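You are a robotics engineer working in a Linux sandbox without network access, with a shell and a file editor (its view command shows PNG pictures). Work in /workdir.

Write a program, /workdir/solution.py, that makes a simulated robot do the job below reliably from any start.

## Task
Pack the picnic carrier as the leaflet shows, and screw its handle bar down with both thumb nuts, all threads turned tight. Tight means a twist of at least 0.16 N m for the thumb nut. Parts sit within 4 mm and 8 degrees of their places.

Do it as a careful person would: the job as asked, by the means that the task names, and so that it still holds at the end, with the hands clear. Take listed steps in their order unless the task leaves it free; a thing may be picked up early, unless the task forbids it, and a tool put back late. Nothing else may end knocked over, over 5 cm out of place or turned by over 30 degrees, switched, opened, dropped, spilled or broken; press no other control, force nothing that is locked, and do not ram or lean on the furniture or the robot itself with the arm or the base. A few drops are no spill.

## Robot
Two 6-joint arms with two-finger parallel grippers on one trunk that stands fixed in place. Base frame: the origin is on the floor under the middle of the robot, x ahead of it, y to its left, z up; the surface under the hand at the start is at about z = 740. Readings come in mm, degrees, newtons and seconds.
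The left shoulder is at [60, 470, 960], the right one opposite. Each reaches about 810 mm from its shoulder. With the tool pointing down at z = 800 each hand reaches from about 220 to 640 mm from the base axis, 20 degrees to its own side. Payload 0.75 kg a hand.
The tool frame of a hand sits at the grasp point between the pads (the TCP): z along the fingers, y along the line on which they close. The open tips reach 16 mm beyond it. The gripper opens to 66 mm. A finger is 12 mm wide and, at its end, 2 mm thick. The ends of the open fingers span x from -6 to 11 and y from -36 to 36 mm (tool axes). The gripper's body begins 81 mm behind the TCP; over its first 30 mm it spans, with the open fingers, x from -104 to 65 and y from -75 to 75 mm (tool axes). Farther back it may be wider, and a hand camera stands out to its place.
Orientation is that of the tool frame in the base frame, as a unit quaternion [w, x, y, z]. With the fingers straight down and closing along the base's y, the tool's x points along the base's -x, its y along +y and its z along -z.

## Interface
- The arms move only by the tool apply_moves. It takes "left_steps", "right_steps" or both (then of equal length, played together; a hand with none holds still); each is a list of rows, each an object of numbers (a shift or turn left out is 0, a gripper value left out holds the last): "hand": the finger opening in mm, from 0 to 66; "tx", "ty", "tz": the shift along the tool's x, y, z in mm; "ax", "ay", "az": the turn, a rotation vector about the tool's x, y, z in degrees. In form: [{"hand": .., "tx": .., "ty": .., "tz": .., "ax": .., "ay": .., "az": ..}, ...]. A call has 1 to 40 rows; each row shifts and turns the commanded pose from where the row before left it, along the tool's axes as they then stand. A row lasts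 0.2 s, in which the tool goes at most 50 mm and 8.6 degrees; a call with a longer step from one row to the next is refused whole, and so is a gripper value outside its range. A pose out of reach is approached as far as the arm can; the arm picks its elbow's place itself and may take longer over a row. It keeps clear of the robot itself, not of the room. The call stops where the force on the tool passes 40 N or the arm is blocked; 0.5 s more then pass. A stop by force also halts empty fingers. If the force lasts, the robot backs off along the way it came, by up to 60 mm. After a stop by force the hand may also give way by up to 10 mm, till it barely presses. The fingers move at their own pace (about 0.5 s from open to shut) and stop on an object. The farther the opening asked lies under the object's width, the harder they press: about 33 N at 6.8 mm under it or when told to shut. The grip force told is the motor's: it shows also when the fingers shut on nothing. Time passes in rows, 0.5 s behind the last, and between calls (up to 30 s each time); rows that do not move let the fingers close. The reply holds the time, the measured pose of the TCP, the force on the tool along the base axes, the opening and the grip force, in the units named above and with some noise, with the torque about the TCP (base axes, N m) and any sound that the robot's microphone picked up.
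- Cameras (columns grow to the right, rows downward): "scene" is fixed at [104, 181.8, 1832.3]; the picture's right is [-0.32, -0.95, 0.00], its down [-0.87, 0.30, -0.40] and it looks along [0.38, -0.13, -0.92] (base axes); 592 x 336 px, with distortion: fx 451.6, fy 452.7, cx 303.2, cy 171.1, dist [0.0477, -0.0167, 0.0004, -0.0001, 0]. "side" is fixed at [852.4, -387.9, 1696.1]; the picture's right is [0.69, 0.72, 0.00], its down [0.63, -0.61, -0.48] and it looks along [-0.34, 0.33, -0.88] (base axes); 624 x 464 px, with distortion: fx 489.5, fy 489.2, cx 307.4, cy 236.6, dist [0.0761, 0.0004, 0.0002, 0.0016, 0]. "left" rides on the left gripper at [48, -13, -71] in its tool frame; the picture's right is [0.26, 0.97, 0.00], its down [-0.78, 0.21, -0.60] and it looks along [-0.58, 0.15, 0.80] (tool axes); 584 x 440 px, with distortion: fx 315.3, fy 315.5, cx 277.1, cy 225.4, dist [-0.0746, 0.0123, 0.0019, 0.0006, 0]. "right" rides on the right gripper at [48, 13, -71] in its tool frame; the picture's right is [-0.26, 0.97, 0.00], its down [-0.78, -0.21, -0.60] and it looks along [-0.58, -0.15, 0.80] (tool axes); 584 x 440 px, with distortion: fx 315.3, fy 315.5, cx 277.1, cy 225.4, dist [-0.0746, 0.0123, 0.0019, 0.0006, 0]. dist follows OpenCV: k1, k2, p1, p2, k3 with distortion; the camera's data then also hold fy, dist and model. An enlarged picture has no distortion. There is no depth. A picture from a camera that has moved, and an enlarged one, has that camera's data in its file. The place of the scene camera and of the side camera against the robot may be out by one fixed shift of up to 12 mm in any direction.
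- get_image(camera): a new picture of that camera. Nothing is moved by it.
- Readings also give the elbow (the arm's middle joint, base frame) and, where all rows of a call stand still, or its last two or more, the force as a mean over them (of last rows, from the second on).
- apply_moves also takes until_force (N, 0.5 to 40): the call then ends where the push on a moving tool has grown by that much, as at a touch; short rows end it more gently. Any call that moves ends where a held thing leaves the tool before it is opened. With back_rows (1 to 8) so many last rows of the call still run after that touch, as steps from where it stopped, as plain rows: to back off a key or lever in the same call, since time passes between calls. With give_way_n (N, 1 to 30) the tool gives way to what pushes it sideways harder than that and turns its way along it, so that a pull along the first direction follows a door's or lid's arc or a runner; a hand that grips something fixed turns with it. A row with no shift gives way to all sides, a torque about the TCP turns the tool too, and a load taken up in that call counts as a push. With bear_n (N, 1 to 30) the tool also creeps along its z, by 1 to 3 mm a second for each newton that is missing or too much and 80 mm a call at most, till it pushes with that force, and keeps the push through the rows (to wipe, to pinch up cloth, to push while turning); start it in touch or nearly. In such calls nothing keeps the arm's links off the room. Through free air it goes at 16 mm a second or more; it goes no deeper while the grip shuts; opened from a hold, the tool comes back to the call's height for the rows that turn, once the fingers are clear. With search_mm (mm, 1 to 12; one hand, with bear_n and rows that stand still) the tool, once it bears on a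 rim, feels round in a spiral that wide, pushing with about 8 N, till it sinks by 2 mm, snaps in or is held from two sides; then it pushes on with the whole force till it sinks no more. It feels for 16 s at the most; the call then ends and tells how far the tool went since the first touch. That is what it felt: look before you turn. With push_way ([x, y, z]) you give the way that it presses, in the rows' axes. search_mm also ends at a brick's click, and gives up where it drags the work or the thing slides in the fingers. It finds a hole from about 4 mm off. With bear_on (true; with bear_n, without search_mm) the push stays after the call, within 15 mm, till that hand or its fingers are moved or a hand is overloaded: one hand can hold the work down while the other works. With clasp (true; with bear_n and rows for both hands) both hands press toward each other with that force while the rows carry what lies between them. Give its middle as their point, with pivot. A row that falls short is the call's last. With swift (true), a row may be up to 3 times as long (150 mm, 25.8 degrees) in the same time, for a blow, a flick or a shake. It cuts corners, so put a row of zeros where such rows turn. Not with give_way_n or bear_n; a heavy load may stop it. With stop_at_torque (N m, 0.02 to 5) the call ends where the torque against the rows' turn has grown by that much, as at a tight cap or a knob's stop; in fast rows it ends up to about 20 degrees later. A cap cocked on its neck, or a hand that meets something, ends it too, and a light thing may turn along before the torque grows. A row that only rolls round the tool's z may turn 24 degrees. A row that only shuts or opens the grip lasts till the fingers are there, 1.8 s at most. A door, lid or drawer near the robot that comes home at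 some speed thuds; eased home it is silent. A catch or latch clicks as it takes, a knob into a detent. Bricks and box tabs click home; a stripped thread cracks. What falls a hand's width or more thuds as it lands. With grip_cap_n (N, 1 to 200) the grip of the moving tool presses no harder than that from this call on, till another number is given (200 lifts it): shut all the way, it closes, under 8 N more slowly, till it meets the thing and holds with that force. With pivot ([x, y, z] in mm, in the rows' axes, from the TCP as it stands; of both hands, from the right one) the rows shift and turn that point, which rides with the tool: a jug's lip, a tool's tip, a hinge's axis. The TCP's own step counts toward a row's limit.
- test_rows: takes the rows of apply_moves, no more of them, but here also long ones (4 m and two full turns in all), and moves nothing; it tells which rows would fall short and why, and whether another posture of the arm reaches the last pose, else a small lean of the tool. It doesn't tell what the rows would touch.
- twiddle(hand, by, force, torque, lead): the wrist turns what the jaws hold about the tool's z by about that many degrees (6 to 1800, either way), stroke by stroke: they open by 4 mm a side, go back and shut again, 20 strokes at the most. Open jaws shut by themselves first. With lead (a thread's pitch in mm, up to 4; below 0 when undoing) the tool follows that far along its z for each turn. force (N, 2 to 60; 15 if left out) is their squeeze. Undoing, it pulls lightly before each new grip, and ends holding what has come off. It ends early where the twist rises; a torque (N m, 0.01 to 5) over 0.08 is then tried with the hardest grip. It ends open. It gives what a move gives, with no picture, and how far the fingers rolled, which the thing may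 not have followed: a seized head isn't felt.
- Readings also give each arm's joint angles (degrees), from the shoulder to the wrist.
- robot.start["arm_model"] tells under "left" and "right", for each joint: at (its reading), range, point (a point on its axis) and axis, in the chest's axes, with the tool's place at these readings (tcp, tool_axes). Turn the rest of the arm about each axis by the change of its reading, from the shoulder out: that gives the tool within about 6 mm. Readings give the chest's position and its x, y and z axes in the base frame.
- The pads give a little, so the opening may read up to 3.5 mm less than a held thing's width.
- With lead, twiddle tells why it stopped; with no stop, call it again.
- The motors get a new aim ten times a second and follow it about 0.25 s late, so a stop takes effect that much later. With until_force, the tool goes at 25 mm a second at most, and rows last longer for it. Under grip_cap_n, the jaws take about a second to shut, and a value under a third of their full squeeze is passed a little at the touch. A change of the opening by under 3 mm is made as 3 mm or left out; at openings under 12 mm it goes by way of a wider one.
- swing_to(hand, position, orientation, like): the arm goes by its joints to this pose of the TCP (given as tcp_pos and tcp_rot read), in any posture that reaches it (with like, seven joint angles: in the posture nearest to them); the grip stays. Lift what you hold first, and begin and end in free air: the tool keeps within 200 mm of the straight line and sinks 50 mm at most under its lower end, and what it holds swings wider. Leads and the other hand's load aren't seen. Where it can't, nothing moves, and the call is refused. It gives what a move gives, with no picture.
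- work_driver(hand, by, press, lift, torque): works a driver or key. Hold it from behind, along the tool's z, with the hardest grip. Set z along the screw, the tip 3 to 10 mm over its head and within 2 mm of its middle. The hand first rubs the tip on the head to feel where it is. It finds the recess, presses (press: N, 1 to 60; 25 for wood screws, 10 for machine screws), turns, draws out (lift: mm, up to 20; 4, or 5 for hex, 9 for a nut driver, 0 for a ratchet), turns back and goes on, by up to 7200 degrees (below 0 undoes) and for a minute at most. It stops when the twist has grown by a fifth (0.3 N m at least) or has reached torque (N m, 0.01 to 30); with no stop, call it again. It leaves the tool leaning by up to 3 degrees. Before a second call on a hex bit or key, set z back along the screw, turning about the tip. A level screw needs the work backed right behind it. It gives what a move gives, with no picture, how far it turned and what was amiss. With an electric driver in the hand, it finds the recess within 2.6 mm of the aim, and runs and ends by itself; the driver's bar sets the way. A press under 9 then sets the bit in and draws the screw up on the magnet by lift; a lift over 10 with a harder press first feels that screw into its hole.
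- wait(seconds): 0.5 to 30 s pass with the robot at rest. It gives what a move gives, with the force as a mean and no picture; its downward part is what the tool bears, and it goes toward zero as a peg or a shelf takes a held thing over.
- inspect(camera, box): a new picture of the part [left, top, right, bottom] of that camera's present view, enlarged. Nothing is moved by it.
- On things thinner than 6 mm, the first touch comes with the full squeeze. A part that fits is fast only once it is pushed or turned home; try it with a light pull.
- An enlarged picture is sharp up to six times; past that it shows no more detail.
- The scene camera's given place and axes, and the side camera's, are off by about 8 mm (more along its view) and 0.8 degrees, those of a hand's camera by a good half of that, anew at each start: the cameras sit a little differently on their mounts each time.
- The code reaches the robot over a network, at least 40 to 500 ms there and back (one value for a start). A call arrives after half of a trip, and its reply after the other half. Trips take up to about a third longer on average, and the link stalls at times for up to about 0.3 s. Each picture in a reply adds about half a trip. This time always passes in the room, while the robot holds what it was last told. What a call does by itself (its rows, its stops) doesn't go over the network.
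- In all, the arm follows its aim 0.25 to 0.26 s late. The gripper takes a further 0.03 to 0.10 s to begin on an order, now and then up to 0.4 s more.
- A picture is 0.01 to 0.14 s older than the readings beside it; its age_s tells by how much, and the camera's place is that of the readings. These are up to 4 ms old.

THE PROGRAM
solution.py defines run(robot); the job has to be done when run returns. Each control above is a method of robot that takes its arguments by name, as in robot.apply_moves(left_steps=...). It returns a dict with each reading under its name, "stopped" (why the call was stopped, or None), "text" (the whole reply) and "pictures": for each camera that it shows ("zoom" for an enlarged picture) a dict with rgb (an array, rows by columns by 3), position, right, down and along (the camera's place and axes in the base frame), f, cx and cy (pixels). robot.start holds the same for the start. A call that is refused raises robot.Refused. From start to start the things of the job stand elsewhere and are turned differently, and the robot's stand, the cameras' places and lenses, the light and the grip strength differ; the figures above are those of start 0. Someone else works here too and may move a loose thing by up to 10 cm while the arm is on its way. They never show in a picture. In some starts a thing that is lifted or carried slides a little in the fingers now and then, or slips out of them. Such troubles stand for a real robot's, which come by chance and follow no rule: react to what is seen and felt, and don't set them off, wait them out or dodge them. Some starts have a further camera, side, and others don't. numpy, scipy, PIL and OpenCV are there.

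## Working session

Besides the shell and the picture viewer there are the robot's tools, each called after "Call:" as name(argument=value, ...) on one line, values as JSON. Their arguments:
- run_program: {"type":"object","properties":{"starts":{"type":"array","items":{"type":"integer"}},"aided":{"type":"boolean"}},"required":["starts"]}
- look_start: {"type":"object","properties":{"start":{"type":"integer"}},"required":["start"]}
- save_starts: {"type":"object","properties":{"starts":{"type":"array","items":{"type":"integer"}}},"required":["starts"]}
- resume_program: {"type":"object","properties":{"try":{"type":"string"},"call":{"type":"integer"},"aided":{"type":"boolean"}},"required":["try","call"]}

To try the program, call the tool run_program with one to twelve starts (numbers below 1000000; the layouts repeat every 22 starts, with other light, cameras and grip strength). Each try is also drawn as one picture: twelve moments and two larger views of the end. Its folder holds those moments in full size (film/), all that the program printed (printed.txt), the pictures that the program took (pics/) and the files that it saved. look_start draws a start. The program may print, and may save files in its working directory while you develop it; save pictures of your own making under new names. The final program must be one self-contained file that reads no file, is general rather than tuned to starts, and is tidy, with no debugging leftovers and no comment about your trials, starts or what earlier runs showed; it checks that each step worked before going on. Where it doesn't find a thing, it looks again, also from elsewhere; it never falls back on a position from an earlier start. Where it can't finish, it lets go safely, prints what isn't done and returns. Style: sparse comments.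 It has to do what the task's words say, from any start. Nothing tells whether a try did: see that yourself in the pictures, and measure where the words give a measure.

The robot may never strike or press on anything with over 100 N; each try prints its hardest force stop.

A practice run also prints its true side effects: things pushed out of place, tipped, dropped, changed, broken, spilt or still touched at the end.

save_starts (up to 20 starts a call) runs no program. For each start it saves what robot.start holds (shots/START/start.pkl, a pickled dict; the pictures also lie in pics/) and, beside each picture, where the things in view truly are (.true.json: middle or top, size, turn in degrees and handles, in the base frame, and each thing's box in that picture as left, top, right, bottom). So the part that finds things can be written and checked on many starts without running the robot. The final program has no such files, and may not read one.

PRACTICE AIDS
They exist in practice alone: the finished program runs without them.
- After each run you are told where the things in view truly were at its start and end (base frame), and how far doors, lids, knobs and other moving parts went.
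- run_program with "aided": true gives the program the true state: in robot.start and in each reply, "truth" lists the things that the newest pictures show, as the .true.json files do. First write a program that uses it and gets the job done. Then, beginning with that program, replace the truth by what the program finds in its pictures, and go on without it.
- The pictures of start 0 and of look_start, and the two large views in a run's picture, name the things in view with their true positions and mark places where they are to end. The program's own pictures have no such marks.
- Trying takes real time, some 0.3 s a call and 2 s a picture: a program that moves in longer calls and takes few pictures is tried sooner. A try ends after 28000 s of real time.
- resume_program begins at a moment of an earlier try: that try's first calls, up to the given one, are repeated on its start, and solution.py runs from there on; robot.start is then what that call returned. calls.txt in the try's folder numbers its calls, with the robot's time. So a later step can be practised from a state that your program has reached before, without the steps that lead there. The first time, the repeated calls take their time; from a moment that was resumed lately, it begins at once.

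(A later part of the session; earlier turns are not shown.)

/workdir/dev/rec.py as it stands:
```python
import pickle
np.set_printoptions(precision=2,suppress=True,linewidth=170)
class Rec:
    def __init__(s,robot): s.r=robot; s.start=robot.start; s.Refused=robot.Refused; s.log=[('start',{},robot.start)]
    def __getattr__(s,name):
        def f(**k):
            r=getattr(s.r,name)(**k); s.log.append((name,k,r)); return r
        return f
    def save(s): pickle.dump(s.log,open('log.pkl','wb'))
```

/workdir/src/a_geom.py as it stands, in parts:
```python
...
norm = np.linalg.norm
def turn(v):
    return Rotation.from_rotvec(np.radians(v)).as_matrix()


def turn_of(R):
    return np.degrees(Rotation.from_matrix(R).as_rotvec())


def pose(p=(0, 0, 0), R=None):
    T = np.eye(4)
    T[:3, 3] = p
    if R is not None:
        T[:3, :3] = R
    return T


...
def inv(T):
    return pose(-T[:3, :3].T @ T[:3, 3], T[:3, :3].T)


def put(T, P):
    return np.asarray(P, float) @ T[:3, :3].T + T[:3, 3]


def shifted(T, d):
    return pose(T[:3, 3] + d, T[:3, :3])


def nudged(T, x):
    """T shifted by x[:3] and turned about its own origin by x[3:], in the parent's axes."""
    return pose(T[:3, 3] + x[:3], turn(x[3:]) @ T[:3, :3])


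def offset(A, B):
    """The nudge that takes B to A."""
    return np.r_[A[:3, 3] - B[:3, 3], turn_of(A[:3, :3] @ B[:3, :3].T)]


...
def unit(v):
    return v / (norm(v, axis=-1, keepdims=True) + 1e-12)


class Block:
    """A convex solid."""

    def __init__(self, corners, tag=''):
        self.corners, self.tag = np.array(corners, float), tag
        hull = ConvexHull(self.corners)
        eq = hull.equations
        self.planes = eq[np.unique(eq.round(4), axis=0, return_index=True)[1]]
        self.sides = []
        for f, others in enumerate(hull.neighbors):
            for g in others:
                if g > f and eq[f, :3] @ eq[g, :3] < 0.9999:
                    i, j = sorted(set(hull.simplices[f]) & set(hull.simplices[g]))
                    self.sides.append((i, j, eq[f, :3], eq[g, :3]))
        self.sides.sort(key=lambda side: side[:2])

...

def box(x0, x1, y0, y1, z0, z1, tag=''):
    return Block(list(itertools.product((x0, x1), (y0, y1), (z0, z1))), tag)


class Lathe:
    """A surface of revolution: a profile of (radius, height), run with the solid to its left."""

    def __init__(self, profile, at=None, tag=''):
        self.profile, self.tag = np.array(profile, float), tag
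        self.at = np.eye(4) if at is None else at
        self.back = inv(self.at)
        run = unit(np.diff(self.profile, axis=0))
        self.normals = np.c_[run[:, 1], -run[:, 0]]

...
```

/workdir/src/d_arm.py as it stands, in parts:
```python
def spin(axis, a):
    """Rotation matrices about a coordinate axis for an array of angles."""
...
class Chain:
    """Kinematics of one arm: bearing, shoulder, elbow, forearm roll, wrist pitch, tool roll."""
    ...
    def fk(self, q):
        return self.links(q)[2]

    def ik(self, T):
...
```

View /tmp/m.png

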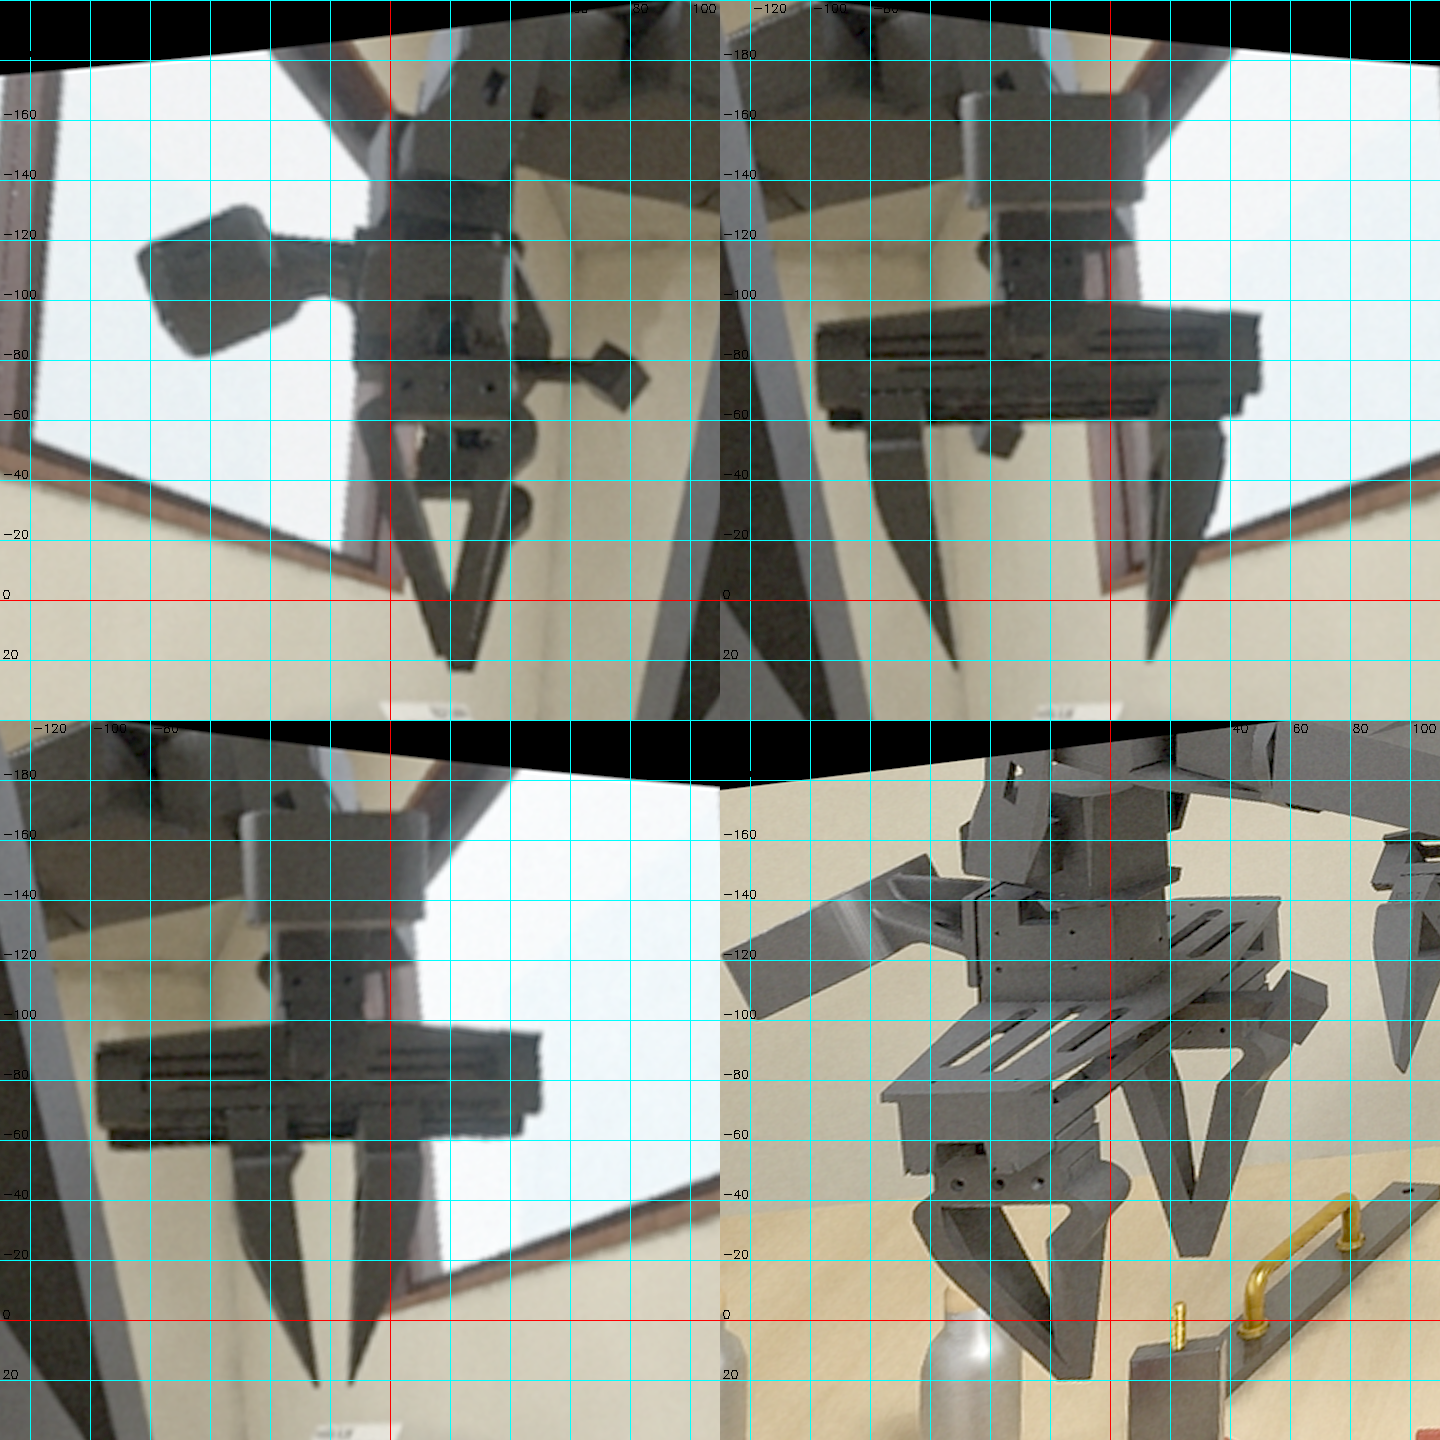

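```bash
cd /workdir; cat > /tmp/p.py <<'E'
import pickle,numpy as np,cv2,sys
exec(open('src/a_geom.py').read()+open('src/d_arm.py').read()+open('dev/y1.py').read())
out=pickle.load(open('runs/008_start8/out.pkl','rb'))
st=pickle.load(open('shots/8/start.pkl','rb'))
np.set_printoptions(precision=2,suppress=True,linewidth=170)
im=np.full((3*280,6*280,3),255,np.uint8)
for k in range(3):
    O=out[70*k:70*k+70]; h=O[0][0]; ch=Chain(st['arm_model'][h],st['chest position']); E=[];Tq=[]
    for h,qc,q,sag,r in O:
        J=np.array([offset(ch.fk(q+1e-3*e),ch.fk(q))*1e3 for e in np.eye(6)]).T
        tau=J[:3].T@r[h+'_ft_force']*1e-3*57.3+J[3:].T@r[h+'_wrist_torque']
        E.append(qc-q); Tq.append(tau)
    E=np.array(E);Tq=np.array(Tq)
    for j in range(6):
        A=np.c_[Tq[:,j],np.ones(70)]; x=np.linalg.lstsq(A,E[:,j],rcond=None)[0]
        print(k,j,'deg/Nm, const',x,'res',(A@x-E[:,j]).std().round(2),'std e',E[:,j].std().round(2),'tau',Tq[:,j].mean().round(2),Tq[:,j].std().round(2),'sag',sag[j].round(2))
        s=np.abs(Tq[:,j]).max()
        for e,t in zip(E[:,j],Tq[:,j]): cv2.circle(im,(int(280*j+140+e*60),int(280*k+140-t/s*130)),2,(0,0,0),-1)
        cv2.line(im,(280*j+140,280*k),(280*j+140,280*k+280),(0,0,255)); cv2.line(im,(280*j,280*k+140),(280*j+280,280*k+140),(0,0,255))
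cv2.imwrite('/tmp/m.png',im)
E
python3 /tmp/p.py
```

```text
0 0 deg/Nm, const [-0.34  0.04] res 0.22 std e 0.25 tau -0.02 0.31 sag 0.0
0 1 deg/Nm, const [-0.3 -1. ] res 0.57 std e 0.69 tau 0.44 1.3 sag 1.09
0 2 deg/Nm, const [-0.1  -0.51] res 0.27 std e 0.35 tau 0.4 2.15 sag 0.61
0 3 deg/Nm, const [-0.16 -0.1 ] res 0.15 std e 0.15 tau -0.01 0.15 sag 0.0
0 4 deg/Nm, const [-0.05 -0.03] res 0.2 std e 0.21 tau 0.11 1.46 sag 0.0
0 5 deg/Nm, const [-2.94  0.09] res 0.16 std e 0.33 tau -0.01 0.1 sag 0.0
1 0 deg/Nm, const [-0.75 -0.01] res 0.25 std e 0.33 tau 0.05 0.29 sag 0.0
1 1 deg/Nm, const [-0.34 -1.02] res 0.49 std e 0.66 tau 0.52 1.28 sag 0.99
1 2 deg/Nm, const [-0.16 -0.52] res 0.27 std e 0.41 tau 0.07 1.9 sag 0.63
1 3 deg/Nm, const [ 0.31 -0.03] res 0.14 std e 0.14 tau 0.02 0.13 sag 0.0
1 4 deg/Nm, const [-0.   -0.07] res 0.2 std e 0.2 tau -0.22 1.15 sag 0.0
1 5 deg/Nm, const [-2.72 -0.01] res 0.15 std e 0.33 tau -0.01 0.11 sag 0.0
2 0 deg/Nm, const [-0.47  0.02] res 0.26 std e 0.31 tau 0.15 0.36 sag 0.0
2 1 deg/Nm, const [-0.35 -0.96] res 0.56 std e 0.68 tau 0.52 1.09 sag 1.15
2 2 deg/Nm, const [-0.14 -0.61] res 0.23 std e 0.39 tau 0.42 2.25 sag 0.65
2 3 deg/Nm, const [-0.85  0.06] res 0.24 std e 0.26 tau 0.02 0.12 sag 0.0
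2 4 deg/Nm, const [-0.06 -0.12] res 0.24 std e 0.25 tau 0.15 1.48 sag 0.0
2 5 deg/Nm, const [-1.45  0.05] res 0.28 std e 0.32 tau -0.01 0.1 sag 0.0
```

```bash
cd /workdir; python3 - <<'E'
s=open('src/a_geom.py').read()
s=s.replace('''    def __init__(self, corners, tag=''):
        self.corners, self.tag = np.array(corners, float), tag
''','''    def __init__(self, corners):
        self.corners = np.array(corners, float)
''').replace('''def box(x0, x1, y0, y1, z0, z1, tag=''):
    return Block(list(itertools.product((x0, x1), (y0, y1), (z0, z1))), tag)''','''def box(x0, x1, y0, y1, z0, z1):
    return Block(list(itertools.product((x0, x1), (y0, y1), (z0, z1))))''').replace('''    def __init__(self, profile, at=None, tag=''):
        self.profile, self.tag = np.array(profile, float), tag
''','''    def __init__(self, profile, at=None):
        self.profile = np.array(profile, float)
''')
open('src/a_geom_old.py','w').write(open('src/a_geom.py').read())
open('src/a_geom.py','w').write(s)
E
mv src/a_geom_old.py dev/a_geom.py
cat > src/b_parts.py <<'E'


TABLE = 740.0
SQUARE, POST, POST_TOP, STUD_TOP, BASE = -47.15, 119.3, 172.4, 192.0, 12.0


class Shape:
    """Solids that move as one. Glossy sides mirror what they stand on, so edges at the heights in `mute` are not used."""

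    def __init__(self, solids, mute=(), period=0):
        self.solids, self.mute, self.period = solids, mute, period

    def edges(self, eye, step):
        out = []
        for k, solid in enumerate(self.solids):
            for P, D, rim in solid.edges(eye, step):
                out.append(np.c_[P, D, np.full(len(P), rim), np.full(len(P), k)])
        out = np.vstack(out)
        for k, z in self.mute:
            out = out[~(np.isin(out[:, 7], k) & (np.abs(out[:, 2] - z) < 0.1))]
        return out[:, :3], out[:, 3:6], out[:, 6] > 0

    def hit(self, P, D, margin):
        return np.min([solid.hit(P, D, margin) for solid in self.solids], 0)


def walls(x, outer, inner, z0, z1):
    return [box(x - outer, x + outer, inner, outer, z0, z1), box(x - outer, x + outer, -outer, -inner, z0, z1),
            box(x - outer, x - inner, -inner, inner, z0, z1), box(x + inner, x + outer, -inner, inner, z0, z1)]


def ring(x, y, inner, outer, z0, z1):
    return Lathe([(inner, z0), (outer, z0), (outer, z1), (inner, z1), (inner, z0)], pose((x, y, 0)))


def frame_shape():
    solids = [box(-127, 127, -68, 68, 0, BASE)] + walls(SQUARE, 55.25, 50, BASE, 18.2)
    solids += [ring(47, y, 22.9, 27.25, BASE, 29.3) for y in (33.06, -33.06)] + [ring(91, 0, 14.65, 18.4, BASE, 29.3)]
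    for x in (POST, -POST):
        stud = [(0, POST_TOP), (2.9, POST_TOP), (2.9, STUD_TOP - 0.8), (2.1, STUD_TOP), (0, STUD_TOP)]
        solids += [box(x - 5.4, x + 5.4, -17.7, 17.7, BASE, POST_TOP), Lathe(stud, pose((x, 0, 0)))]
    return Shape(solids, [(0, 0), (range(1, 12), BASE), ((9, 11), POST_TOP)], 360)


def bar_shape():
    solids = [box(-131.15, 131.15, -17.8, 17.8, 0, 10.5), Lathe([(5.4, -40), (5.4, 40)], pose((0, 0, 43.3), turn(Y * 90)))]
    for side in (1, -1):
        solids += [ring(side * POST, 0, 3.4, 3.5, 10.5, 10.52),
                   Lathe([(0, 10.5), (7.8, 10.5), (7.8, 13.6), (5.4, 13.6), (5.4, 33)], pose((side * 50.15, 0, 0)))]
    return Shape(solids, [(0, 0), ((3, 5), 10.5)], 180)


def finger_shape(gap):
    rows = [(16, -1.7, 8.3, -0.1, 1.7), (-29, -17.6, 17.3, 4.4, 21.8), (-43, -23, 25, 5.5, 25), (-56, -29, 28, 6, 26),
            (-66, -24, 24, 6, 26)]
    return Shape([Block([(x, side * (gap / 2 + y), z) for z, x0, x1, y0, y1 in part for x in (x0, x1) for y in (y0, y1)])
                  for part in (rows[:2], rows[1:]) for side in (1, -1)])


SHAPES = {
    'frame': frame_shape(),
    'tier': Shape(walls(0, 54.93, 50.17, 4.6, 46) + [box(-50.17, 50.17, -50.17, 50.17, 4.6, 8.2)], period=90),
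    'divider': Shape([box(-48.86, 48.86, -1.94, 1.94, 0, 31), box(-1.94, 1.94, -48.86, 48.86, 0, 31)], [((0, 1), 0)], 90),
    'lid': Shape([box(-54.9, 54.9, -54.9, 54.9, 4, 10), Lathe([(0, 10), (10.7, 10), (12.07, 26.7), (10.6, 29), (0, 29)])],
                 [(1, 10)], 90),
    'shaker': Shape([Lathe([(0, 0), (14.06, 0), (14.06, 69.7), (12.6, 71.5), (0, 71.5)]),
                     Lathe([(0, 71.5), (3.7, 71.5), (4.9, 80), (0, 80)])]),
    'flask': Shape([Lathe([(0, 0), (20.5, 0), (22, 2), (22, 74.6), (19.07, 85.5), (12.4, 94.3), (12.4, 106), (0, 106)]),
                    Lathe([(0, 106), (12.75, 106), (12.75, 112.6), (10.6, 116), (0, 116)])]),
    'cup': Shape([Lathe([(0, 0), (21.54, 0), (19.05, 19.8), (16, 25), (12, 26), (12, 29), (0, 29)])]),
    'bar': bar_shape(),
    'nut': Shape([Lathe([(0, 0), (9.5, 0), (9.5, 4.9), (13.5, 4.9), (13.5, 14.9), (12.5, 16), (0, 16)])]),
}
E
cat > src/c_vision.py <<'E'


class View:
    """A picture, its lens, its camera's pose T and the bodies (shape, pose, margin) known to stand in it."""

    def __init__(self, picture, T=None, bodies=()):
        u, _, v = np.linalg.svd(np.c_[picture['right'], picture['down'], picture['along']])
        self.told = pose(picture['position'], u @ v)
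        self.T, self.bodies = self.told if T is None else T, list(bodies)
        self.rgb = picture['rgb'].astype(np.float32)
        self.size = np.array(self.rgb.shape[1::-1])
        self.f = np.array([picture['f'], picture.get('fy', picture['f'])])
        self.middle, self.lens = np.array([picture['cx'], picture['cy']]), picture.get('dist', np.zeros(5))

    def pixels(self, P):
        Q = put(inv(self.T), P)
        x, y = (Q[..., k] / np.maximum(Q[..., 2], 1.0) for k in (0, 1))
        k1, k2, p1, p2 = self.lens[:4]
        r = np.minimum(x * x + y * y, 2.5)
        k = 1 + k1 * r + k2 * r * r
        bent = np.stack([x * k + 2 * p1 * x * y + p2 * (r + 2 * x * x), y * k + p1 * (r + 2 * y * y) + 2 * p2 * x * y], -1)
        return self.middle + self.f * bent

    def inside(self, uv, border=3):
        return ((uv > border) & (uv < self.size - 1 - border)).all(-1)

    def colours(self, uv):
        uv = np.float32(uv)
        return cv2.remap(self.rgb, uv[..., 0], uv[..., 1], cv2.INTER_LINEAR, borderMode=cv2.BORDER_REPLICATE)

    def unhidden(self, P, bodies):
        eye, clear = self.T[:3, 3], np.ones(len(P), bool)
        D, far = unit(eye - P), norm(eye - P, axis=1)
        for shape, T, margin in bodies:
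            if clear.any():
                clear[clear] = shape.hit(put(inv(T), (P + 0.3 * D)[clear]), D[clear] @ T[:3, :3], margin) > far[clear]
        return clear

    def outline(self, shape, T, spacing=4.0):
        """Points and directions, in the shape's axes, of the edges that would show."""
        eye = put(inv(T), self.T[:3, 3])
        P, D, rim = shape.edges(eye, max(0.8, spacing * norm(eye) / self.f[0]))
        keep = self.inside(self.pixels(put(T, P)))
        keep[keep] = self.unhidden(put(T, P[keep]), [(shape, T, -0.15)] + self.bodies)
        return P[keep], D[keep], rim[keep]

    def across(self, T, P, D):
        uv = self.pixels(put(T, P))
        along = unit(self.pixels(put(T, P + 0.05 * D)) - uv)
        return uv, np.c_[-along[:, 1], along[:, 0]]

    def slopes(self, uv, n, reach):
        """The colour's rate of change on lines across the edges, every half pixel."""
        s, along = np.arange(-reach, reach + 0.01, 0.5), np.c_[n[:, 1], -n[:, 0]]
        line = sum(self.colours((uv + k * along)[:, None] + s[:, None] * n[:, None]) for k in (-1.5, 0, 1.5)) / 3
        return s, 2 * norm(gaussian_filter1d(line, 1.4, axis=1, order=1), axis=2)

    def nearest_edges(self, uv, n, reach):
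        s, g = self.slopes(uv, n, reach + 2)
        mid = g[:, 1:-1]
        merit = np.where((mid > g[:, 2:]) & (mid >= g[:, :-2]), mid / (mid + 10), 0) * np.exp(-1.28 * (s[1:-1] / reach) ** 2)
        i, k = np.arange(len(g)), merit.argmax(1)
        a, b, c = g[i, k], g[i, k + 1], g[i, k + 2]
        return s[k + 1] + 0.25 * (a - c) / np.minimum(a - 2 * b + c, -1e-6), np.where(merit[i, k] > 0, b * b / (b * b + 64), 0)

    def rates(self, T, P, uv, n):
        """How the edges move across themselves as T is nudged."""
        W = put(T, P)
        moves = list(np.eye(3)) + [np.cross(axis, W - T[:3, 3]) * np.pi / 180 for axis in np.eye(3)]
        return np.array([((self.pixels(W + 1e-3 * d) - uv) * n).sum(1) * 1e3 for d in moves]).T


class Fit:
    """A pose found by laying a shape's edges on those of one or more pictures."""

    def __init__(self, sights, T, doubt, prior=None, reaches=(8, 6, 4, 3, 2, 2)):
        prior = T if prior is None else prior
        trust = np.diag(1 / np.square(doubt)) if np.ndim(doubt) == 1 else np.linalg.inv(doubt)
        self.T, self.score, self.count, self.information = T, 0.0, 0, np.zeros((6, 6))
        for k, reach in enumerate(reaches):
            if k % 3 == 0:
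                edges = [(view, *view.outline(shape, T)[:2]) for view, shape in sights]
                edges = [e for e in edges if len(e[1])]
            if sum(len(e[1]) for e in edges) < 10:
                return
            found = []
            for view, P, D in edges:
                uv, n = view.across(T, P, D)
                found.append(np.c_[view.rates(T, P, uv, n), np.transpose(view.nearest_edges(uv, n, reach))])
            found = np.vstack(found)
            J, miss, strength, x = found[:, :6], found[:, 6], found[:, 7], np.zeros(6)
            for _ in range(4):
                w = 0.2 * strength / (1 + ((miss - J @ x) / (reach / 4)) ** 2) ** 2
                self.information = J.T @ (J * w[:, None])
                x = np.linalg.solve(self.information + trust, J.T @ (w * miss) - trust @ offset(T, prior))
            T = nudged(T, x)
        self.T, self.count = T, len(miss)
        self.score = float(np.mean(strength * np.exp(-((miss - J @ x) ** 2))))
        self.spread = np.sqrt(np.diag(np.linalg.inv(self.information + trust)))


def slide(view, shape, T, radius, axes, count=1):
    """The best shifts of T within the radius (mm) in the plane of two axes."""
    P, D, _ = view.outline(shape, T, 6)
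    if len(P) < 10:
        return []
    uv, n = view.across(T, P, D)
    rate = view.rates(T, P, uv, n)[:, :3] @ np.transpose(axes)
    step = max(1.5 / np.percentile(norm(rate, axis=1), 90), radius / 40)
    s = np.arange(-(radius // step), radius // step + 1) * step
    grid = np.stack(np.meshgrid(s, s), -1)
    moved = rate @ grid.reshape(-1, 2).T
    where, g = view.slopes(uv, n, np.ceil(np.abs(moved).max()) + 1)
    g = gaussian_filter1d(g / (g + 10), 2, axis=1)
    merit = np.take_along_axis(g, np.round(2 * (moved - where[0])).astype(int), 1).mean(0).reshape(grid.shape[:2])
    merit *= 1 - 0.1 * (norm(grid, axis=2) / radius) ** 2
    peaks = np.argwhere(merit == maximum_filter(merit, 5))
    peaks = sorted(peaks, key=lambda p: -merit[p[0], p[1]])[:count]
    return [(merit[i, j], shifted(T, grid[i, j] @ axes)) for i, j in peaks]


def locate(view, shape, T, radius, doubt, yaws=(0,), axes=(X, Y), tries=2):
    """The best fit near T."""
    starts = [s for yaw in yaws for s in slide(view, shape, nudged(T, np.r_[0, 0, 0, Z * yaw]), radius, np.array(axes), tries)]
    starts = [s[1] for s in sorted(starts, key=lambda s: -s[0])[:tries]] or [T]
    return max((Fit([(view, shape)], start, doubt) for start in starts), key=lambda fit: fit.score)
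E
cat >> src/d_arm.py <<'E'


class Trouble(Exception):
    pass


def between(A, B, s):
    return nudged(A, s * offset(B, A))


class Arm(Chain):
    """One arm. Poses are true ones: the joints' zero errors, sag and slack are made up for here."""
    SLACK = np.array([0.28, 0.68, 0.35, 0.05, 0.05, 0.35])

    def __init__(self, robot, side):
        start = robot.start
        super().__init__(start['arm_model'][side], start['chest position'])
        self.robot, self.side = robot, side
        self.zero, self.bias, self.lean = np.zeros(6), np.zeros(6), np.zeros(6)
        self.note(start)
        self.told_eye = inv(self.read) @ View(start['pictures'][side]).told
        self.eye, self.aim, self.load = self.told_eye, None, None

    def note(self, reply):
        w, x, y, z = reply[self.side + '_tcp_rot']
        self.read = pose(reply[self.side + '_tcp_pos'], Rotation.from_quat([x, y, z, w]).as_matrix())
        self.gap, self.squeeze = reply[self.side + '_finger_gap'], reply[self.side + '_finger_force']
        self.reply = reply

    @property
    def q(self):
        return self.ik(self.read) + self.zero

    @property
    def T(self):
        return self.fk(self.q)

    def look(self):
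        view = View(self.robot.get_image(camera=self.side)['pictures'][self.side])
        self.read = pose(self.read[:3, 3], view.told[:3, :3] @ self.told_eye[:3, :3].T)
        view.joints, view.tool = self.ik(self.read), self.T
        view.T, view.bodies = view.tool @ self.eye, [(finger_shape(self.gap), view.tool, 1.0)]
        return view

    def command(self, q):
        return self.fk(q - self.zero - self.sag(q) + self.bias + self.lean * self.SLACK)

    def swing(self, q):
        """Go by the joints. This also tells where the robot's own aim stands."""
        self.lean = np.sign(q - self.q) * (np.abs(q - self.q) > 0.5)
        aim = self.command(q)
        x, y, z, w = Rotation.from_matrix(aim[:3, :3]).as_quat().tolist()
        self.note(self.robot.swing_to(hand=self.side, position=aim[:3, 3].tolist(), orientation=[w, x, y, z]))
        self.aim = aim

    def play(self, aims, gap=None, **options):
        rows = []
        for aim in aims:
            step = offset(aim, self.aim)
            parts, start = int(max(norm(step[:3]) / 48, norm(step[3:]) / 8.3)) + 1, self.aim
            for k in range(1, parts + 1):
                D, self.aim = inv(self.aim) @ between(start, aim, k / parts), between(start, aim, k / parts)
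                rows.append(dict(zip(('tx', 'ty', 'tz', 'ax', 'ay', 'az'), np.r_[D[:3, 3], turn_of(D[:3, :3])].tolist())))
        if gap is not None:
            rows[0]['hand'] = float(gap)
        for k in range(0, len(rows), 40):
            self.note(self.robot.apply_moves(**{self.side + '_steps': rows[k:k + 40]}, **options))
            if self.reply['stopped']:
                self.lean = np.zeros(6)
                self.aim = self.command(self.q)
                return False
        return True

    def follow(self, path, gap=None, learn=True, **options):
        """Run through joint positions, one a row."""
        aims, last = [], self.q
        for q in path:
            moving = np.abs(q - last) > 0.04
            self.lean, last = np.where(moving, np.sign(q - last), self.lean), np.where(moving, q, last)
            aims.append(self.command(q))
        done = self.play(aims, gap, **options)
        if done and learn:
            self.bias += 0.5 * np.clip(path[-1] - self.q, -1, 1)
        return done

    def line(self, T, speed=100.0, start=None):
        """Joint positions along a straight line, with gentle ends."""
        start = self.T if start is None else start
        step = offset(T, start)
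        n = int(np.ceil(7.5 * max(norm(step[:3]), 3 * norm(step[3:]), 0.01) / speed))
        s = np.arange(1, n + 1) / n
        return self.ik(np.array([nudged(start, step * k * k * (3 - 2 * k)) for k in s]))

    def move(self, T, speed=100.0, **options):
        return self.follow(self.line(T, speed), **options)

    def settle(self, T, within=0.6, point=(0, 0, 0), tries=5):
        """Correct until a point of the tool is where the pose T would have it."""
        for _ in range(tries):
            miss = put(T, point) - put(self.T, point)
            if norm(miss * [1, 1, 0.5]) < within and norm(offset(T, self.T)[3:]) < 0.6:
                return True
            if not self.follow([self.ik(T)]):
                break
        return False

    def fingers(self, gap, **options):
        return self.play([self.aim] * 2, gap, **options)
E
cat > build.sh <<'E'
#!/bin/sh
# usage: build.sh [dev script]
cd /workdir
if [ -n "$1" ]; then cat src/[a-y]_*.py dev/rec.py $1 > solution.py; else cat src/[a-z]_*.py > solution.py; fi
python3 -c "import ast;ast.parse(open('solution.py').read())"
E
chmod +x build.sh
cat > dev/y3.py <<'E'
def run(robot):
    robot=Rec(robot); rng=np.random.default_rng(0)
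    try:
      for h,p,tilt,roll in (('left',(400,130,980),0,0),('right',(330,-100,980),0,70),('right',(620,-450,900),25,0)):
        a=Arm(robot,h); az=np.degrees(np.arctan2(p[1]-a.shoulder[1],p[0]-60))
        C=pose(p,spin(2,az)@spin(1,180-tilt)@spin(2,roll)); a.swing(a.ik(C)); print('swing',offset(a.T,C)); E=[]
        for i in range(12):
            G=nudged(C,rng.normal(size=6)*[8,8,8,.5,.5,.5]*(1 if i%2 else .2)); a.move(G,60); e=[offset(a.T,G)]
            for k in range(3): a.follow([a.ik(G)]); e.append(offset(a.T,G))
            G=shifted(G,-8*Z); a.move(G,20); e.append(offset(a.T,G)); E.append(e)
        E=np.array(E); print(np.sqrt((E**2).mean(0)),a.bias)
        a.move(shifted(a.T,80*Z)); a.swing(a.ik(pose([250.,a.shoulder[1]*.6,1080.],spin(1,180))))
    finally: robot.save()
E
./build.sh dev/y3.py
```

```text
(no output)
```

Call:
run_program(starts=[8], aided=true)

```text
start 8: the program ran to its end; ended at 183 s after 189 calls; force stops 0; side effects: none; picture: runs/010_start8/film.png
truly, at the start (base frame, mm): carrier frame middle [446.0, 41.0, 836.0], turned 89.0 degrees; green tier middle [667.0, 529.0, 763.0], turned -108.0 degrees; white tier middle [450.0, 500.0, 763.0], turned -103.0 degrees; pink tier middle [579.0, 289.0, 763.0], turned 146.0 degrees; cross divider middle [323.0, -161.0, 755.0], turned 80.0 degrees; tier lid middle [362.0, 341.0, 754.0], turned -76.0 degrees; sake flask middle [725.0, -229.0, 798.0], turned -57.0 degrees; sake cup middle [325.0, 169.0, 754.0], turned 38.0 degrees; sake flask middle [594.0, -213.0, 798.0], turned -74.0 degrees; sake cup middle [474.0, -181.0, 754.0], turned -41.0 degrees; spice shaker middle [560.0, -116.0, 780.0], turned 132.0 degrees; handle bar middle [473.0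, -379.0, 765.0], turned 70.0 degrees; thumb nut middle [584.0, -34.0, 748.0], turned 72.0 degrees; thumb nut middle [308.0, -57.0, 748.0], turned 35.0 degrees
truly, at the end (base frame, mm): carrier frame middle [446.0, 41.0, 836.0], turned 89.0 degrees; green tier middle [667.0, 529.0, 763.0], turned -108.0 degrees; white tier middle [450.0, 500.0, 763.0], turned -103.0 degrees; pink tier middle [579.0, 289.0, 763.0], turned 146.0 degrees; cross divider middle [323.0, -161.0, 755.0], turned 80.0 degrees; tier lid middle [362.0, 341.0, 754.0], turned -76.0 degrees; sake flask middle [725.0, -229.0, 798.0], turned -57.0 degrees; sake cup middle [325.0, 169.0, 754.0], turned 38.0 degrees; sake flask middle [594.0, -213.0, 798.0], turned -74.0 degrees; sake cup middle [474.0, -181.0, 754.0], turned -41.0 degrees; spice shaker middle [560.0, -116.0, 780.0], turned 132.0 degrees; handle bar middle [473.0, -379.0, 765.0], turned 70.0 degrees; thumb nut middle [584.0, -34.0, 748.0], turned 72.0 degrees; thumb nut middle [308.0, -57.0, 748.0], turned 35.0 degrees
swing [ 1.    1.   -0.1   0.19  0.17  0.33]
[[0.98 1.14 1.21 0.22 0.22 0.14]
 [0.4  0.61 0.78 0.18 0.2  0.15]
 [0.78 0.54 0.65 0.16 0.24 0.19]
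 [0.62 0.64 0.82 0.18 0.21 0.18]
 [0.55 0.65 1.02 0.19 0.16 0.2 ]] [ 0.05  0.    0.   -0.15  0.01  0.13]
swing [-1.4  -0.8  -1.2  -0.34  0.05  0.38]
[[0.88 0.75 1.11 0.15 0.16 0.2 ]
 [0.54 0.46 0.87 0.16 0.11 0.15]
 [0.61 0.46 0.53 0.17 0.19 0.18]
 [0.5  0.57 1.3  0.23 0.14 0.12]
 [0.82 0.6  1.08 0.2  0.14 0.2 ]] [ 0.05 -0.1   0.1  -0.02  0.01  0.04]
swing [-3.5  -2.6  -3.    0.11  0.63 -0.49]
[[0.95 0.87 1.85 0.18 0.19 0.15]
 [0.66 0.41 1.16 0.14 0.21 0.14]
 [0.68 0.62 0.74 0.18 0.22 0.16]
 [0.83 0.56 0.61 0.11 0.2  0.16]
 [0.8  0.48 1.99 0.16 0.22 0.24]] [ 0.03 -0.01  0.06  0.06 -0.19  0.07]
```

```bash
cd /workdir; cat > dev/y3.py <<'E'
def run(robot):
    robot=Rec(robot); out=[]
    try:
        h,p='left',(400,130,980)
        a=Arm(robot,h); az=np.degrees(np.arctan2(p[1]-a.shoulder[1],p[0]-60))
        C=pose(p,spin(2,az)@spin(1,180)); a.swing(a.ik(C)); qc=a.ik(a.aim)
        for j in (-1,0,1,2,3,4,5,6,7):
            if 0<=j<6: qc=qc+np.eye(6)[j]*1.5; a.play([a.fk(qc)])
            if j>=6: a.play([shifted(a.aim,[-Z,X][j-6]*10)]); qc=a.ik(a.aim)
            for i in range(8 if j<0 else 24):
                if 0<=j<6: qc=qc+np.eye(6)[j]*.06
                if j>=6: qc=a.ik(shifted(a.aim,[-Z,X][j-6]*.3))
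                a.play([a.fk(qc)]); out.append((j,qc.copy(),a.q,a.reply))
    finally: pickle.dump(out,open('out.pkl','wb'))
E
./build.sh dev/y3.py
```

```text
(no output)
```

Call:
run_program(starts=[8], aided=true)

```text
start 8: the program ran to its end; ended at 162 s after 209 calls; force stops 0; side effects: none; picture: runs/011_start8/film.png
truly, at the start (base frame, mm): carrier frame middle [446.0, 41.0, 836.0], turned 89.0 degrees; green tier middle [667.0, 529.0, 763.0], turned -108.0 degrees; white tier middle [450.0, 500.0, 763.0], turned -103.0 degrees; pink tier middle [579.0, 289.0, 763.0], turned 146.0 degrees; cross divider middle [323.0, -161.0, 755.0], turned 80.0 degrees; tier lid middle [362.0, 341.0, 754.0], turned -76.0 degrees; sake flask middle [725.0, -229.0, 798.0], turned -57.0 degrees; sake cup middle [325.0, 169.0, 754.0], turned 38.0 degrees; sake flask middle [594.0, -213.0, 798.0], turned -74.0 degrees; sake cup middle [474.0, -181.0, 754.0], turned -41.0 degrees; spice shaker middle [560.0, -116.0, 780.0], turned 132.0 degrees; handle bar middle [473.0, -379.0, 765.0], turned 70.0 degrees; thumb nut middle [584.0, -34.0, 748.0], turned 72.0 degrees; thumb nut middle [308.0, -57.0, 748.0], turned 35.0 degrees
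truly, at the end (base frame, mm): carrier frame middle [446.0, 41.0, 836.0], turned 89.0 degrees; green tier middle [667.0, 529.0, 763.0], turned -108.0 degrees; white tier middle [450.0, 500.0, 763.0], turned -103.0 degrees; pink tier middle [579.0, 289.0, 763.0], turned 146.0 degrees; cross divider middle [323.0, -161.0, 755.0], turned 80.0 degrees; tier lid middle [362.0, 341.0, 754.0], turned -76.0 degrees; sake flask middle [725.0, -229.0, 798.0], turned -57.0 degrees; sake cup middle [325.0, 169.0, 754.0], turned 38.0 degrees; sake flask middle [594.0, -213.0, 798.0], turned -74.0 degrees; sake cup middle [474.0, -181.0, 754.0], turned -41.0 degrees; spice shaker middle [560.0, -116.0, 780.0], turned 132.0 degrees; handle bar middle [473.0, -379.0, 765.0], turned 70.0 degrees; thumb nut middle [584.0, -34.0, 748.0], turned 72.0 degrees; thumb nut middle [308.0, -57.0, 748.0], turned 35.0 degrees; leaflet middle [775.0, 95.0, 873.0], turned -90.0 degrees
```

```bash
cd /workdir; cat > /tmp/p.py <<'E'
import pickle,numpy as np
out=pickle.load(open('runs/011_start8/out.pkl','rb'))
np.set_printoptions(precision=1,suppress=True,linewidth=200)
for j in range(-1,8):
    O=[o for o in out if o[0]==j]; Q=np.array([o[3]['left_joint angles'] for o in O])[:,[0,1,3,4,5,6]]; Q=np.round((Q-Q[0])*10).astype(int)
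    print('test',j)
    for k in range(6):
        if abs(Q[:,k]).max()>1 or k==j: print('  ',k,Q[:,k])
    if j>=6 or j<0:
        P=np.array([o[3]['left_tcp_pos'] for o in O]); print((P-P[0]).T)
E
python3 /tmp/p.py
```

```text
test -1
[[ 0.   0.1  0.1  0.1  0.  -0.1 -0.1 -0.1]
 [ 0.  -0.1 -0.1  0.   0.   0.3  0.3  0.3]
 [ 0.  -0.3 -0.4 -0.6 -0.7 -0.8 -0.9 -1.1]]
test 0
   0 [  0   0   0  -1  -2  -2  -3  -4  -4  -5  -5  -6  -7  -8  -8  -8  -8  -9 -10 -11 -11 -12 -13 -13]
   4 [ 0  0  0  0 -1 -1 -1 -1 -1 -1 -1 -1 -1 -1 -1 -1 -2 -2 -2 -2 -2 -2 -2 -2]
   5 [ 0  0  0 -1 -1 -1 -1 -1 -1 -1 -1 -1 -2 -2 -2 -2 -2 -2 -2 -2 -2 -2 -2 -2]
test 1
   1 [ 0  0  6  6  7  7  7  7  7  7 10 10 10 11 13 14 14 14 14 14 14 15 15 15]
   4 [ 0  0  8  7  7  7  5  5  3  3  4  4  4  3  4  6  6  4  3  0  0  0 -1 -1]
test 2
   2 [ 0  1  2  5  5  6  6  8  8  8  8  9 10 10 11 13 13 13 13 13 14 14 14 16]
   4 [ 0  0  0  0 -1 -1 -1 -2 -3 -3 -2 -2 -3 -3 -3 -3 -2 -2 -1 -1 -1  0  0 -2]
test 3
   3 [  0   0   0  -2  -3  -3  -3  -8  -9  -9  -9  -9  -9  -9  -9 -12 -12 -12 -12 -12 -12 -14 -14 -14]
   4 [ 0  0  0 -1 -1 -1 -1  1  1  1  1  1  1  1  1  2  2  2  2  2  2  2  2  2]
test 4
   4 [ 0  3  3  3  3  8  9  9  9  9  9  9 15 15 14 14 14 14 14 14 14 18 18 18]
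test 5
   2 [ 0  0  0  0  0  0  0  0  0  0  0 -1 -1 -1 -1 -1 -2 -2 -2 -2 -2 -2 -2 -2]
   4 [0 0 0 0 0 0 4 4 4 4 5 5 5 5 5 5 5 5 5 5 5 3 3 2]
   5 [  0   0   0   0   0   0  -9  -9  -9  -9  -9  -9 -11 -11 -11 -11 -11 -11 -11 -11 -14 -14 -14 -14]
test 6
   1 [0 1 1 1 2 2 2 2 2 3 3 3 3 3 3 3 3 3 3 3 3 3 4 4]
   2 [0 0 0 0 0 0 0 1 1 1 1 3 4 4 4 4 4 5 5 7 7 7 7 8]
   4 [ 0  0  0  0  0 -2 -2 -2 -4 -4 -4 -6 -6 -6 -6 -6 -6 -8 -8 -9 -9 -9 -9 -9]
[[ 0.   0.1  0.   0.  -0.1  0.2  0.1  0.1  0.6  0.5  0.5  0.1  0.   0.   0.1  0.1  0.   0.4  0.4 -0.3 -0.3 -0.4 -0.4 -0.4]
 [ 0.  -0.2 -0.2 -0.1  0.1 -0.1  0.   0.  -0.5 -0.5 -0.4 -0.2 -0.1 -0.1 -0.3 -0.3 -0.2 -0.1  0.   0.3  0.4  0.5  0.6  0.5]
 [ 0.  -0.6 -0.8 -0.9 -2.1 -2.3 -2.5 -2.6 -2.7 -2.9 -3.1 -4.2 -4.5 -4.7 -4.5 -4.6 -4.8 -5.3 -5.4 -6.5 -6.7 -6.9 -7.  -7.3]]
test 7
   0 [ 0  0  0  0  0 -1 -1 -1 -1 -1 -1 -1 -1 -2 -2 -2 -2 -3 -3 -3 -3 -3 -4 -4]
   1 [ 0  1  1  1  1  3  4  4  5  5  6  7  7  7  7  7  7  9  9  9 10 10 10 11]
   2 [  0  -1  -2  -4  -5  -6  -6  -6  -7  -8  -9 -12 -12 -12 -12 -12 -13 -15 -15 -15 -17 -17 -17 -18]
   4 [0 0 0 2 2 2 2 2 2 2 2 4 4 4 4 4 4 5 5 5 6 6 6 6]
   5 [ 0  0  0 -1 -1 -2 -2 -2 -2 -2 -2 -2 -2 -2 -2 -2 -2 -3 -3 -3 -4 -4 -4 -4]
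[[ 0.   0.6  0.7  0.9  1.   1.8  1.9  2.1  2.7  2.8  3.2  3.4  3.5  3.6  3.7  3.8  3.9  4.7  4.8  4.9  5.5  5.7  5.8  5.9]
 [ 0.  -0.3 -0.3 -0.6 -0.6 -0.4 -0.4 -0.4 -0.5 -0.5 -0.8 -1.3 -1.3 -1.3 -1.3 -1.3 -1.3 -1.3 -1.3 -1.3 -1.1 -1.1 -1.1 -1.1]
 [ 0.  -0.1 -0.1  0.8  0.8 -0.4 -0.4 -0.4 -0.6 -0.6 -0.9 -0.3 -0.2 -0.2 -0.2 -0.2 -0.2 -0.7 -0.6 -0.6 -0.7 -0.7 -0.6 -0.6]]
```

```bash
cd /workdir; sed -i 's/a.play(\[a.fk(qc)\]); out.append/a.play([a.fk(qc+np.eye(6)[5]*(-2.5)),a.fk(qc)]); out.append/; s/for j in (-1,0,1,2,3,4,5,6,7)/for j in (1,2,3,4,6,7)/' dev/y3.py; ./build.sh dev/y3.py; sed -i 's/011_start8/012_start8/; s/range(-1,8)/(1,2,3,4,6,7)/' /tmp/p.py
```

```text
(no output)
```

Call:
run_program(starts=[8], aided=true)

```text
start 8: the program ran to its end; ended at 148 s after 151 calls; force stops 0; side effects: none; picture: runs/012_start8/film.png
truly, at the start (base frame, mm): carrier frame middle [446.0, 41.0, 836.0], turned 89.0 degrees; green tier middle [667.0, 529.0, 763.0], turned -108.0 degrees; white tier middle [450.0, 500.0, 763.0], turned -103.0 degrees; pink tier middle [579.0, 289.0, 763.0], turned 146.0 degrees; cross divider middle [323.0, -161.0, 755.0], turned 80.0 degrees; tier lid middle [362.0, 341.0, 754.0], turned -76.0 degrees; sake flask middle [725.0, -229.0, 798.0], turned -57.0 degrees; sake cup middle [325.0, 169.0, 754.0], turned 38.0 degrees; sake flask middle [594.0, -213.0, 798.0], turned -74.0 degrees; sake cup middle [474.0, -181.0, 754.0], turned -41.0 degrees; spice shaker middle [560.0, -116.0, 780.0], turned 132.0 degrees; handle bar middle [473.0, -379.0, 765.0], turned 70.0 degrees; thumb nut middle [584.0, -34.0, 748.0], turned 72.0 degrees; thumb nut middle [308.0, -57.0, 748.0], turned 35.0 degrees
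truly, at the end (base frame, mm): carrier frame middle [446.0, 41.0, 836.0], turned 89.0 degrees; green tier middle [667.0, 529.0, 763.0], turned -108.0 degrees; white tier middle [450.0, 500.0, 763.0], turned -103.0 degrees; pink tier middle [579.0, 289.0, 763.0], turned 146.0 degrees; cross divider middle [323.0, -161.0, 755.0], turned 80.0 degrees; tier lid middle [362.0, 341.0, 754.0], turned -76.0 degrees; sake flask middle [725.0, -229.0, 798.0], turned -57.0 degrees; sake cup middle [325.0, 169.0, 754.0], turned 38.0 degrees; sake flask middle [594.0, -213.0, 798.0], turned -74.0 degrees; sake cup middle [474.0, -181.0, 754.0], turned -41.0 degrees; spice shaker middle [560.0, -116.0, 780.0], turned 132.0 degrees; handle bar middle [473.0, -379.0, 765.0], turned 70.0 degrees; thumb nut middle [584.0, -34.0, 748.0], turned 72.0 degrees; thumb nut middle [308.0, -57.0, 748.0], turned 35.0 degrees; leaflet middle [775.0, 95.0, 873.0], turned -90.0 degrees
```

```bash
cd /workdir; python3 /tmp/p.py
```

```text
test 1
   1 [ 0  3  3  3  3  3  3  3  3  6  6  9  9  9  9  9 10 11 11 11 13 13 13 13]
   2 [0 0 0 2 3 3 4 4 4 4 4 3 4 4 4 4 4 4 4 4 4 4 4 4]
   3 [0 2 2 2 2 2 1 0 0 1 1 2 2 4 4 1 3 1 3 1 1 3 3 2]
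   4 [ 0  0 -2 -5 -2 -2 -3 -3 -4 -2 -3  0 -4 -4 -4 -3 -1 -1 -5 -2  0 -2 -4 -6]
   5 [ 0 -2  0 -1  2  1  0  1  3  0  0 -1 -1 -2 -2  0  0 -1  0 -3 -1 -2  0  1]
test 2
   1 [0 1 1 2 3 3 3 3 3 3 3 3 3 3 3 4 4 4 4 4 4 4 4 4]
   2 [0 0 0 0 0 3 3 3 3 3 3 3 4 4 8 8 8 8 8 8 8 8 8 8]
   3 [0 0 2 0 0 3 1 1 1 1 2 1 3 1 2 2 2 2 3 3 1 1 2 2]
   4 [ 0  2  2  4  3  0 -1  4  1  1  2  0  2  4 -1  3  3  3  1  5  2  4  3  3]
   5 [ 0 -1 -4 -2  0 -3 -2  1 -4 -4 -3 -4 -1  0 -2 -5  0 -1 -4 -2 -1 -3 -2 -4]
test 3
   2 [0 1 1 5 5 5 5 5 4 4 4 4 4 4 4 4 4 4 4 3 3 4 3 3]
   3 [  0   1  -1  -2  -2  -2  -3  -3  -3  -5  -5  -5  -7  -7 -10  -9 -11 -11 -12 -12 -13 -13 -12 -14]
   4 [ 0 -2  2 -5  0 -1 -1 -1  1 -1  0  0 -2 -3 -2  2  1  1  2  2  0 -2  1 -3]
   5 [ 0 -3  0 -2  1  1  0 -1 -1  1  0 -2  1  1  0 -2 -1  1  1  0  1  1 -2 -2]
test 4
   3 [ 0 -1  0  0 -1  0  0 -1 -1 -2 -1 -1 -2  0 -1  0 -1 -1  0 -1  0 -1  0 -1]
   4 [ 0 -1  0 -1  0  4  4  1  6  5  6  6  5  5  7  9  9  9 12 10 10 10 13 12]
   5 [0 6 4 5 4 2 3 6 3 3 1 4 3 0 5 1 2 5 3 2 2 5 0 3]
test 6
   1 [0 1 1 1 1 1 2 3 3 3 3 3 3 3 3 3 3 3 4 4 4 4 4 4]
   2 [ 0  0  0  1  3  3  3  3  3  3  4  4  4  8  8  8  8  8  8 10 10 10 10 10]
   3 [ 0  0 -1  0  0 -1  0 -1  1  1 -1  0 -1  0  2  1  0  0  0  0  1  1  0  0]
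   4 [  0   0   0   1  -3  -1  -2  -2   0  -2  -3  -5  -4  -7  -6  -6  -7  -7  -7  -9  -8  -8  -9 -10]
   5 [ 0  3  3 -3  4  2 -2  2  1  0  0  3  2 -2  1 -1 -1  2 -1 -2  0  2  0  0]
[[ 0.   0.   0.1 -0.7 -0.2 -0.4 -0.7 -0.5 -1.6 -1.2 -0.3 -0.2 -0.5 -0.9 -1.7 -1.5 -1.2 -1.1 -1.2 -1.  -1.5 -1.5 -1.2 -1.2]
 [ 0.   0.   0.2  0.4  0.2  0.6  0.6  0.9  0.9  0.6  0.9  0.3  0.8  0.6  0.6  0.6  0.9  0.9  1.2  1.   1.3  1.1  1.   1. ]
 [ 0.  -0.2 -0.5 -0.7 -2.2 -2.3 -3.3 -3.5 -3.9 -4.  -4.2 -4.5 -4.7 -6.4 -6.4 -6.6 -6.7 -6.8 -6.9 -7.7 -7.7 -7.8 -8.  -8.1]]
test 7
   0 [ 0  0  0 -1 -1 -1 -1 -1 -1 -1 -2 -2 -3 -3 -3 -4 -4 -4 -4 -4 -4 -5 -5 -6]
   1 [ 0  0  0  2  2  2  2  3  3  4  6  6  6  7  8  8  8  8 10 10 10 10 11 12]
   2 [  0   0  -1  -2  -2  -3  -3  -4  -4  -4  -7  -8  -9 -10 -12 -12 -12 -12 -15 -15 -15 -15 -18 -18]
   4 [ 0 -2 -4 -1 -2 -2 -4  0 -2 -3  1  0  0  0  1  2  1  1  3  3  4  2  3  4]
   5 [ 0  0  2 -1  0  0 -1 -3 -1  0 -3 -1 -1 -2 -1 -6 -2 -4 -2 -5 -5 -5 -3 -7]
[[ 0.   0.5  0.9  0.9  1.1  1.6  2.   1.5  2.1  2.8  3.   3.7  3.7  4.4  5.1  4.7  5.   5.2  6.   5.9  6.1  6.6  7.2  7.3]
 [ 0.  -0.4 -0.9 -0.2 -0.4 -0.5 -0.8 -0.2 -0.5 -0.9 -0.6 -0.8 -1.  -0.9 -1.1 -0.2 -0.5 -0.5 -0.8 -1.1 -0.4 -0.4 -1.  -0.5]
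 [ 0.  -0.3 -0.4 -0.8 -0.8 -0.8 -0.9 -0.9 -1.  -1.5 -1.7 -1.3 -1.2 -0.9 -1.2 -1.4 -1.5 -1.4 -1.  -1.1 -1.2 -1.6 -1.  -1.1]]
```

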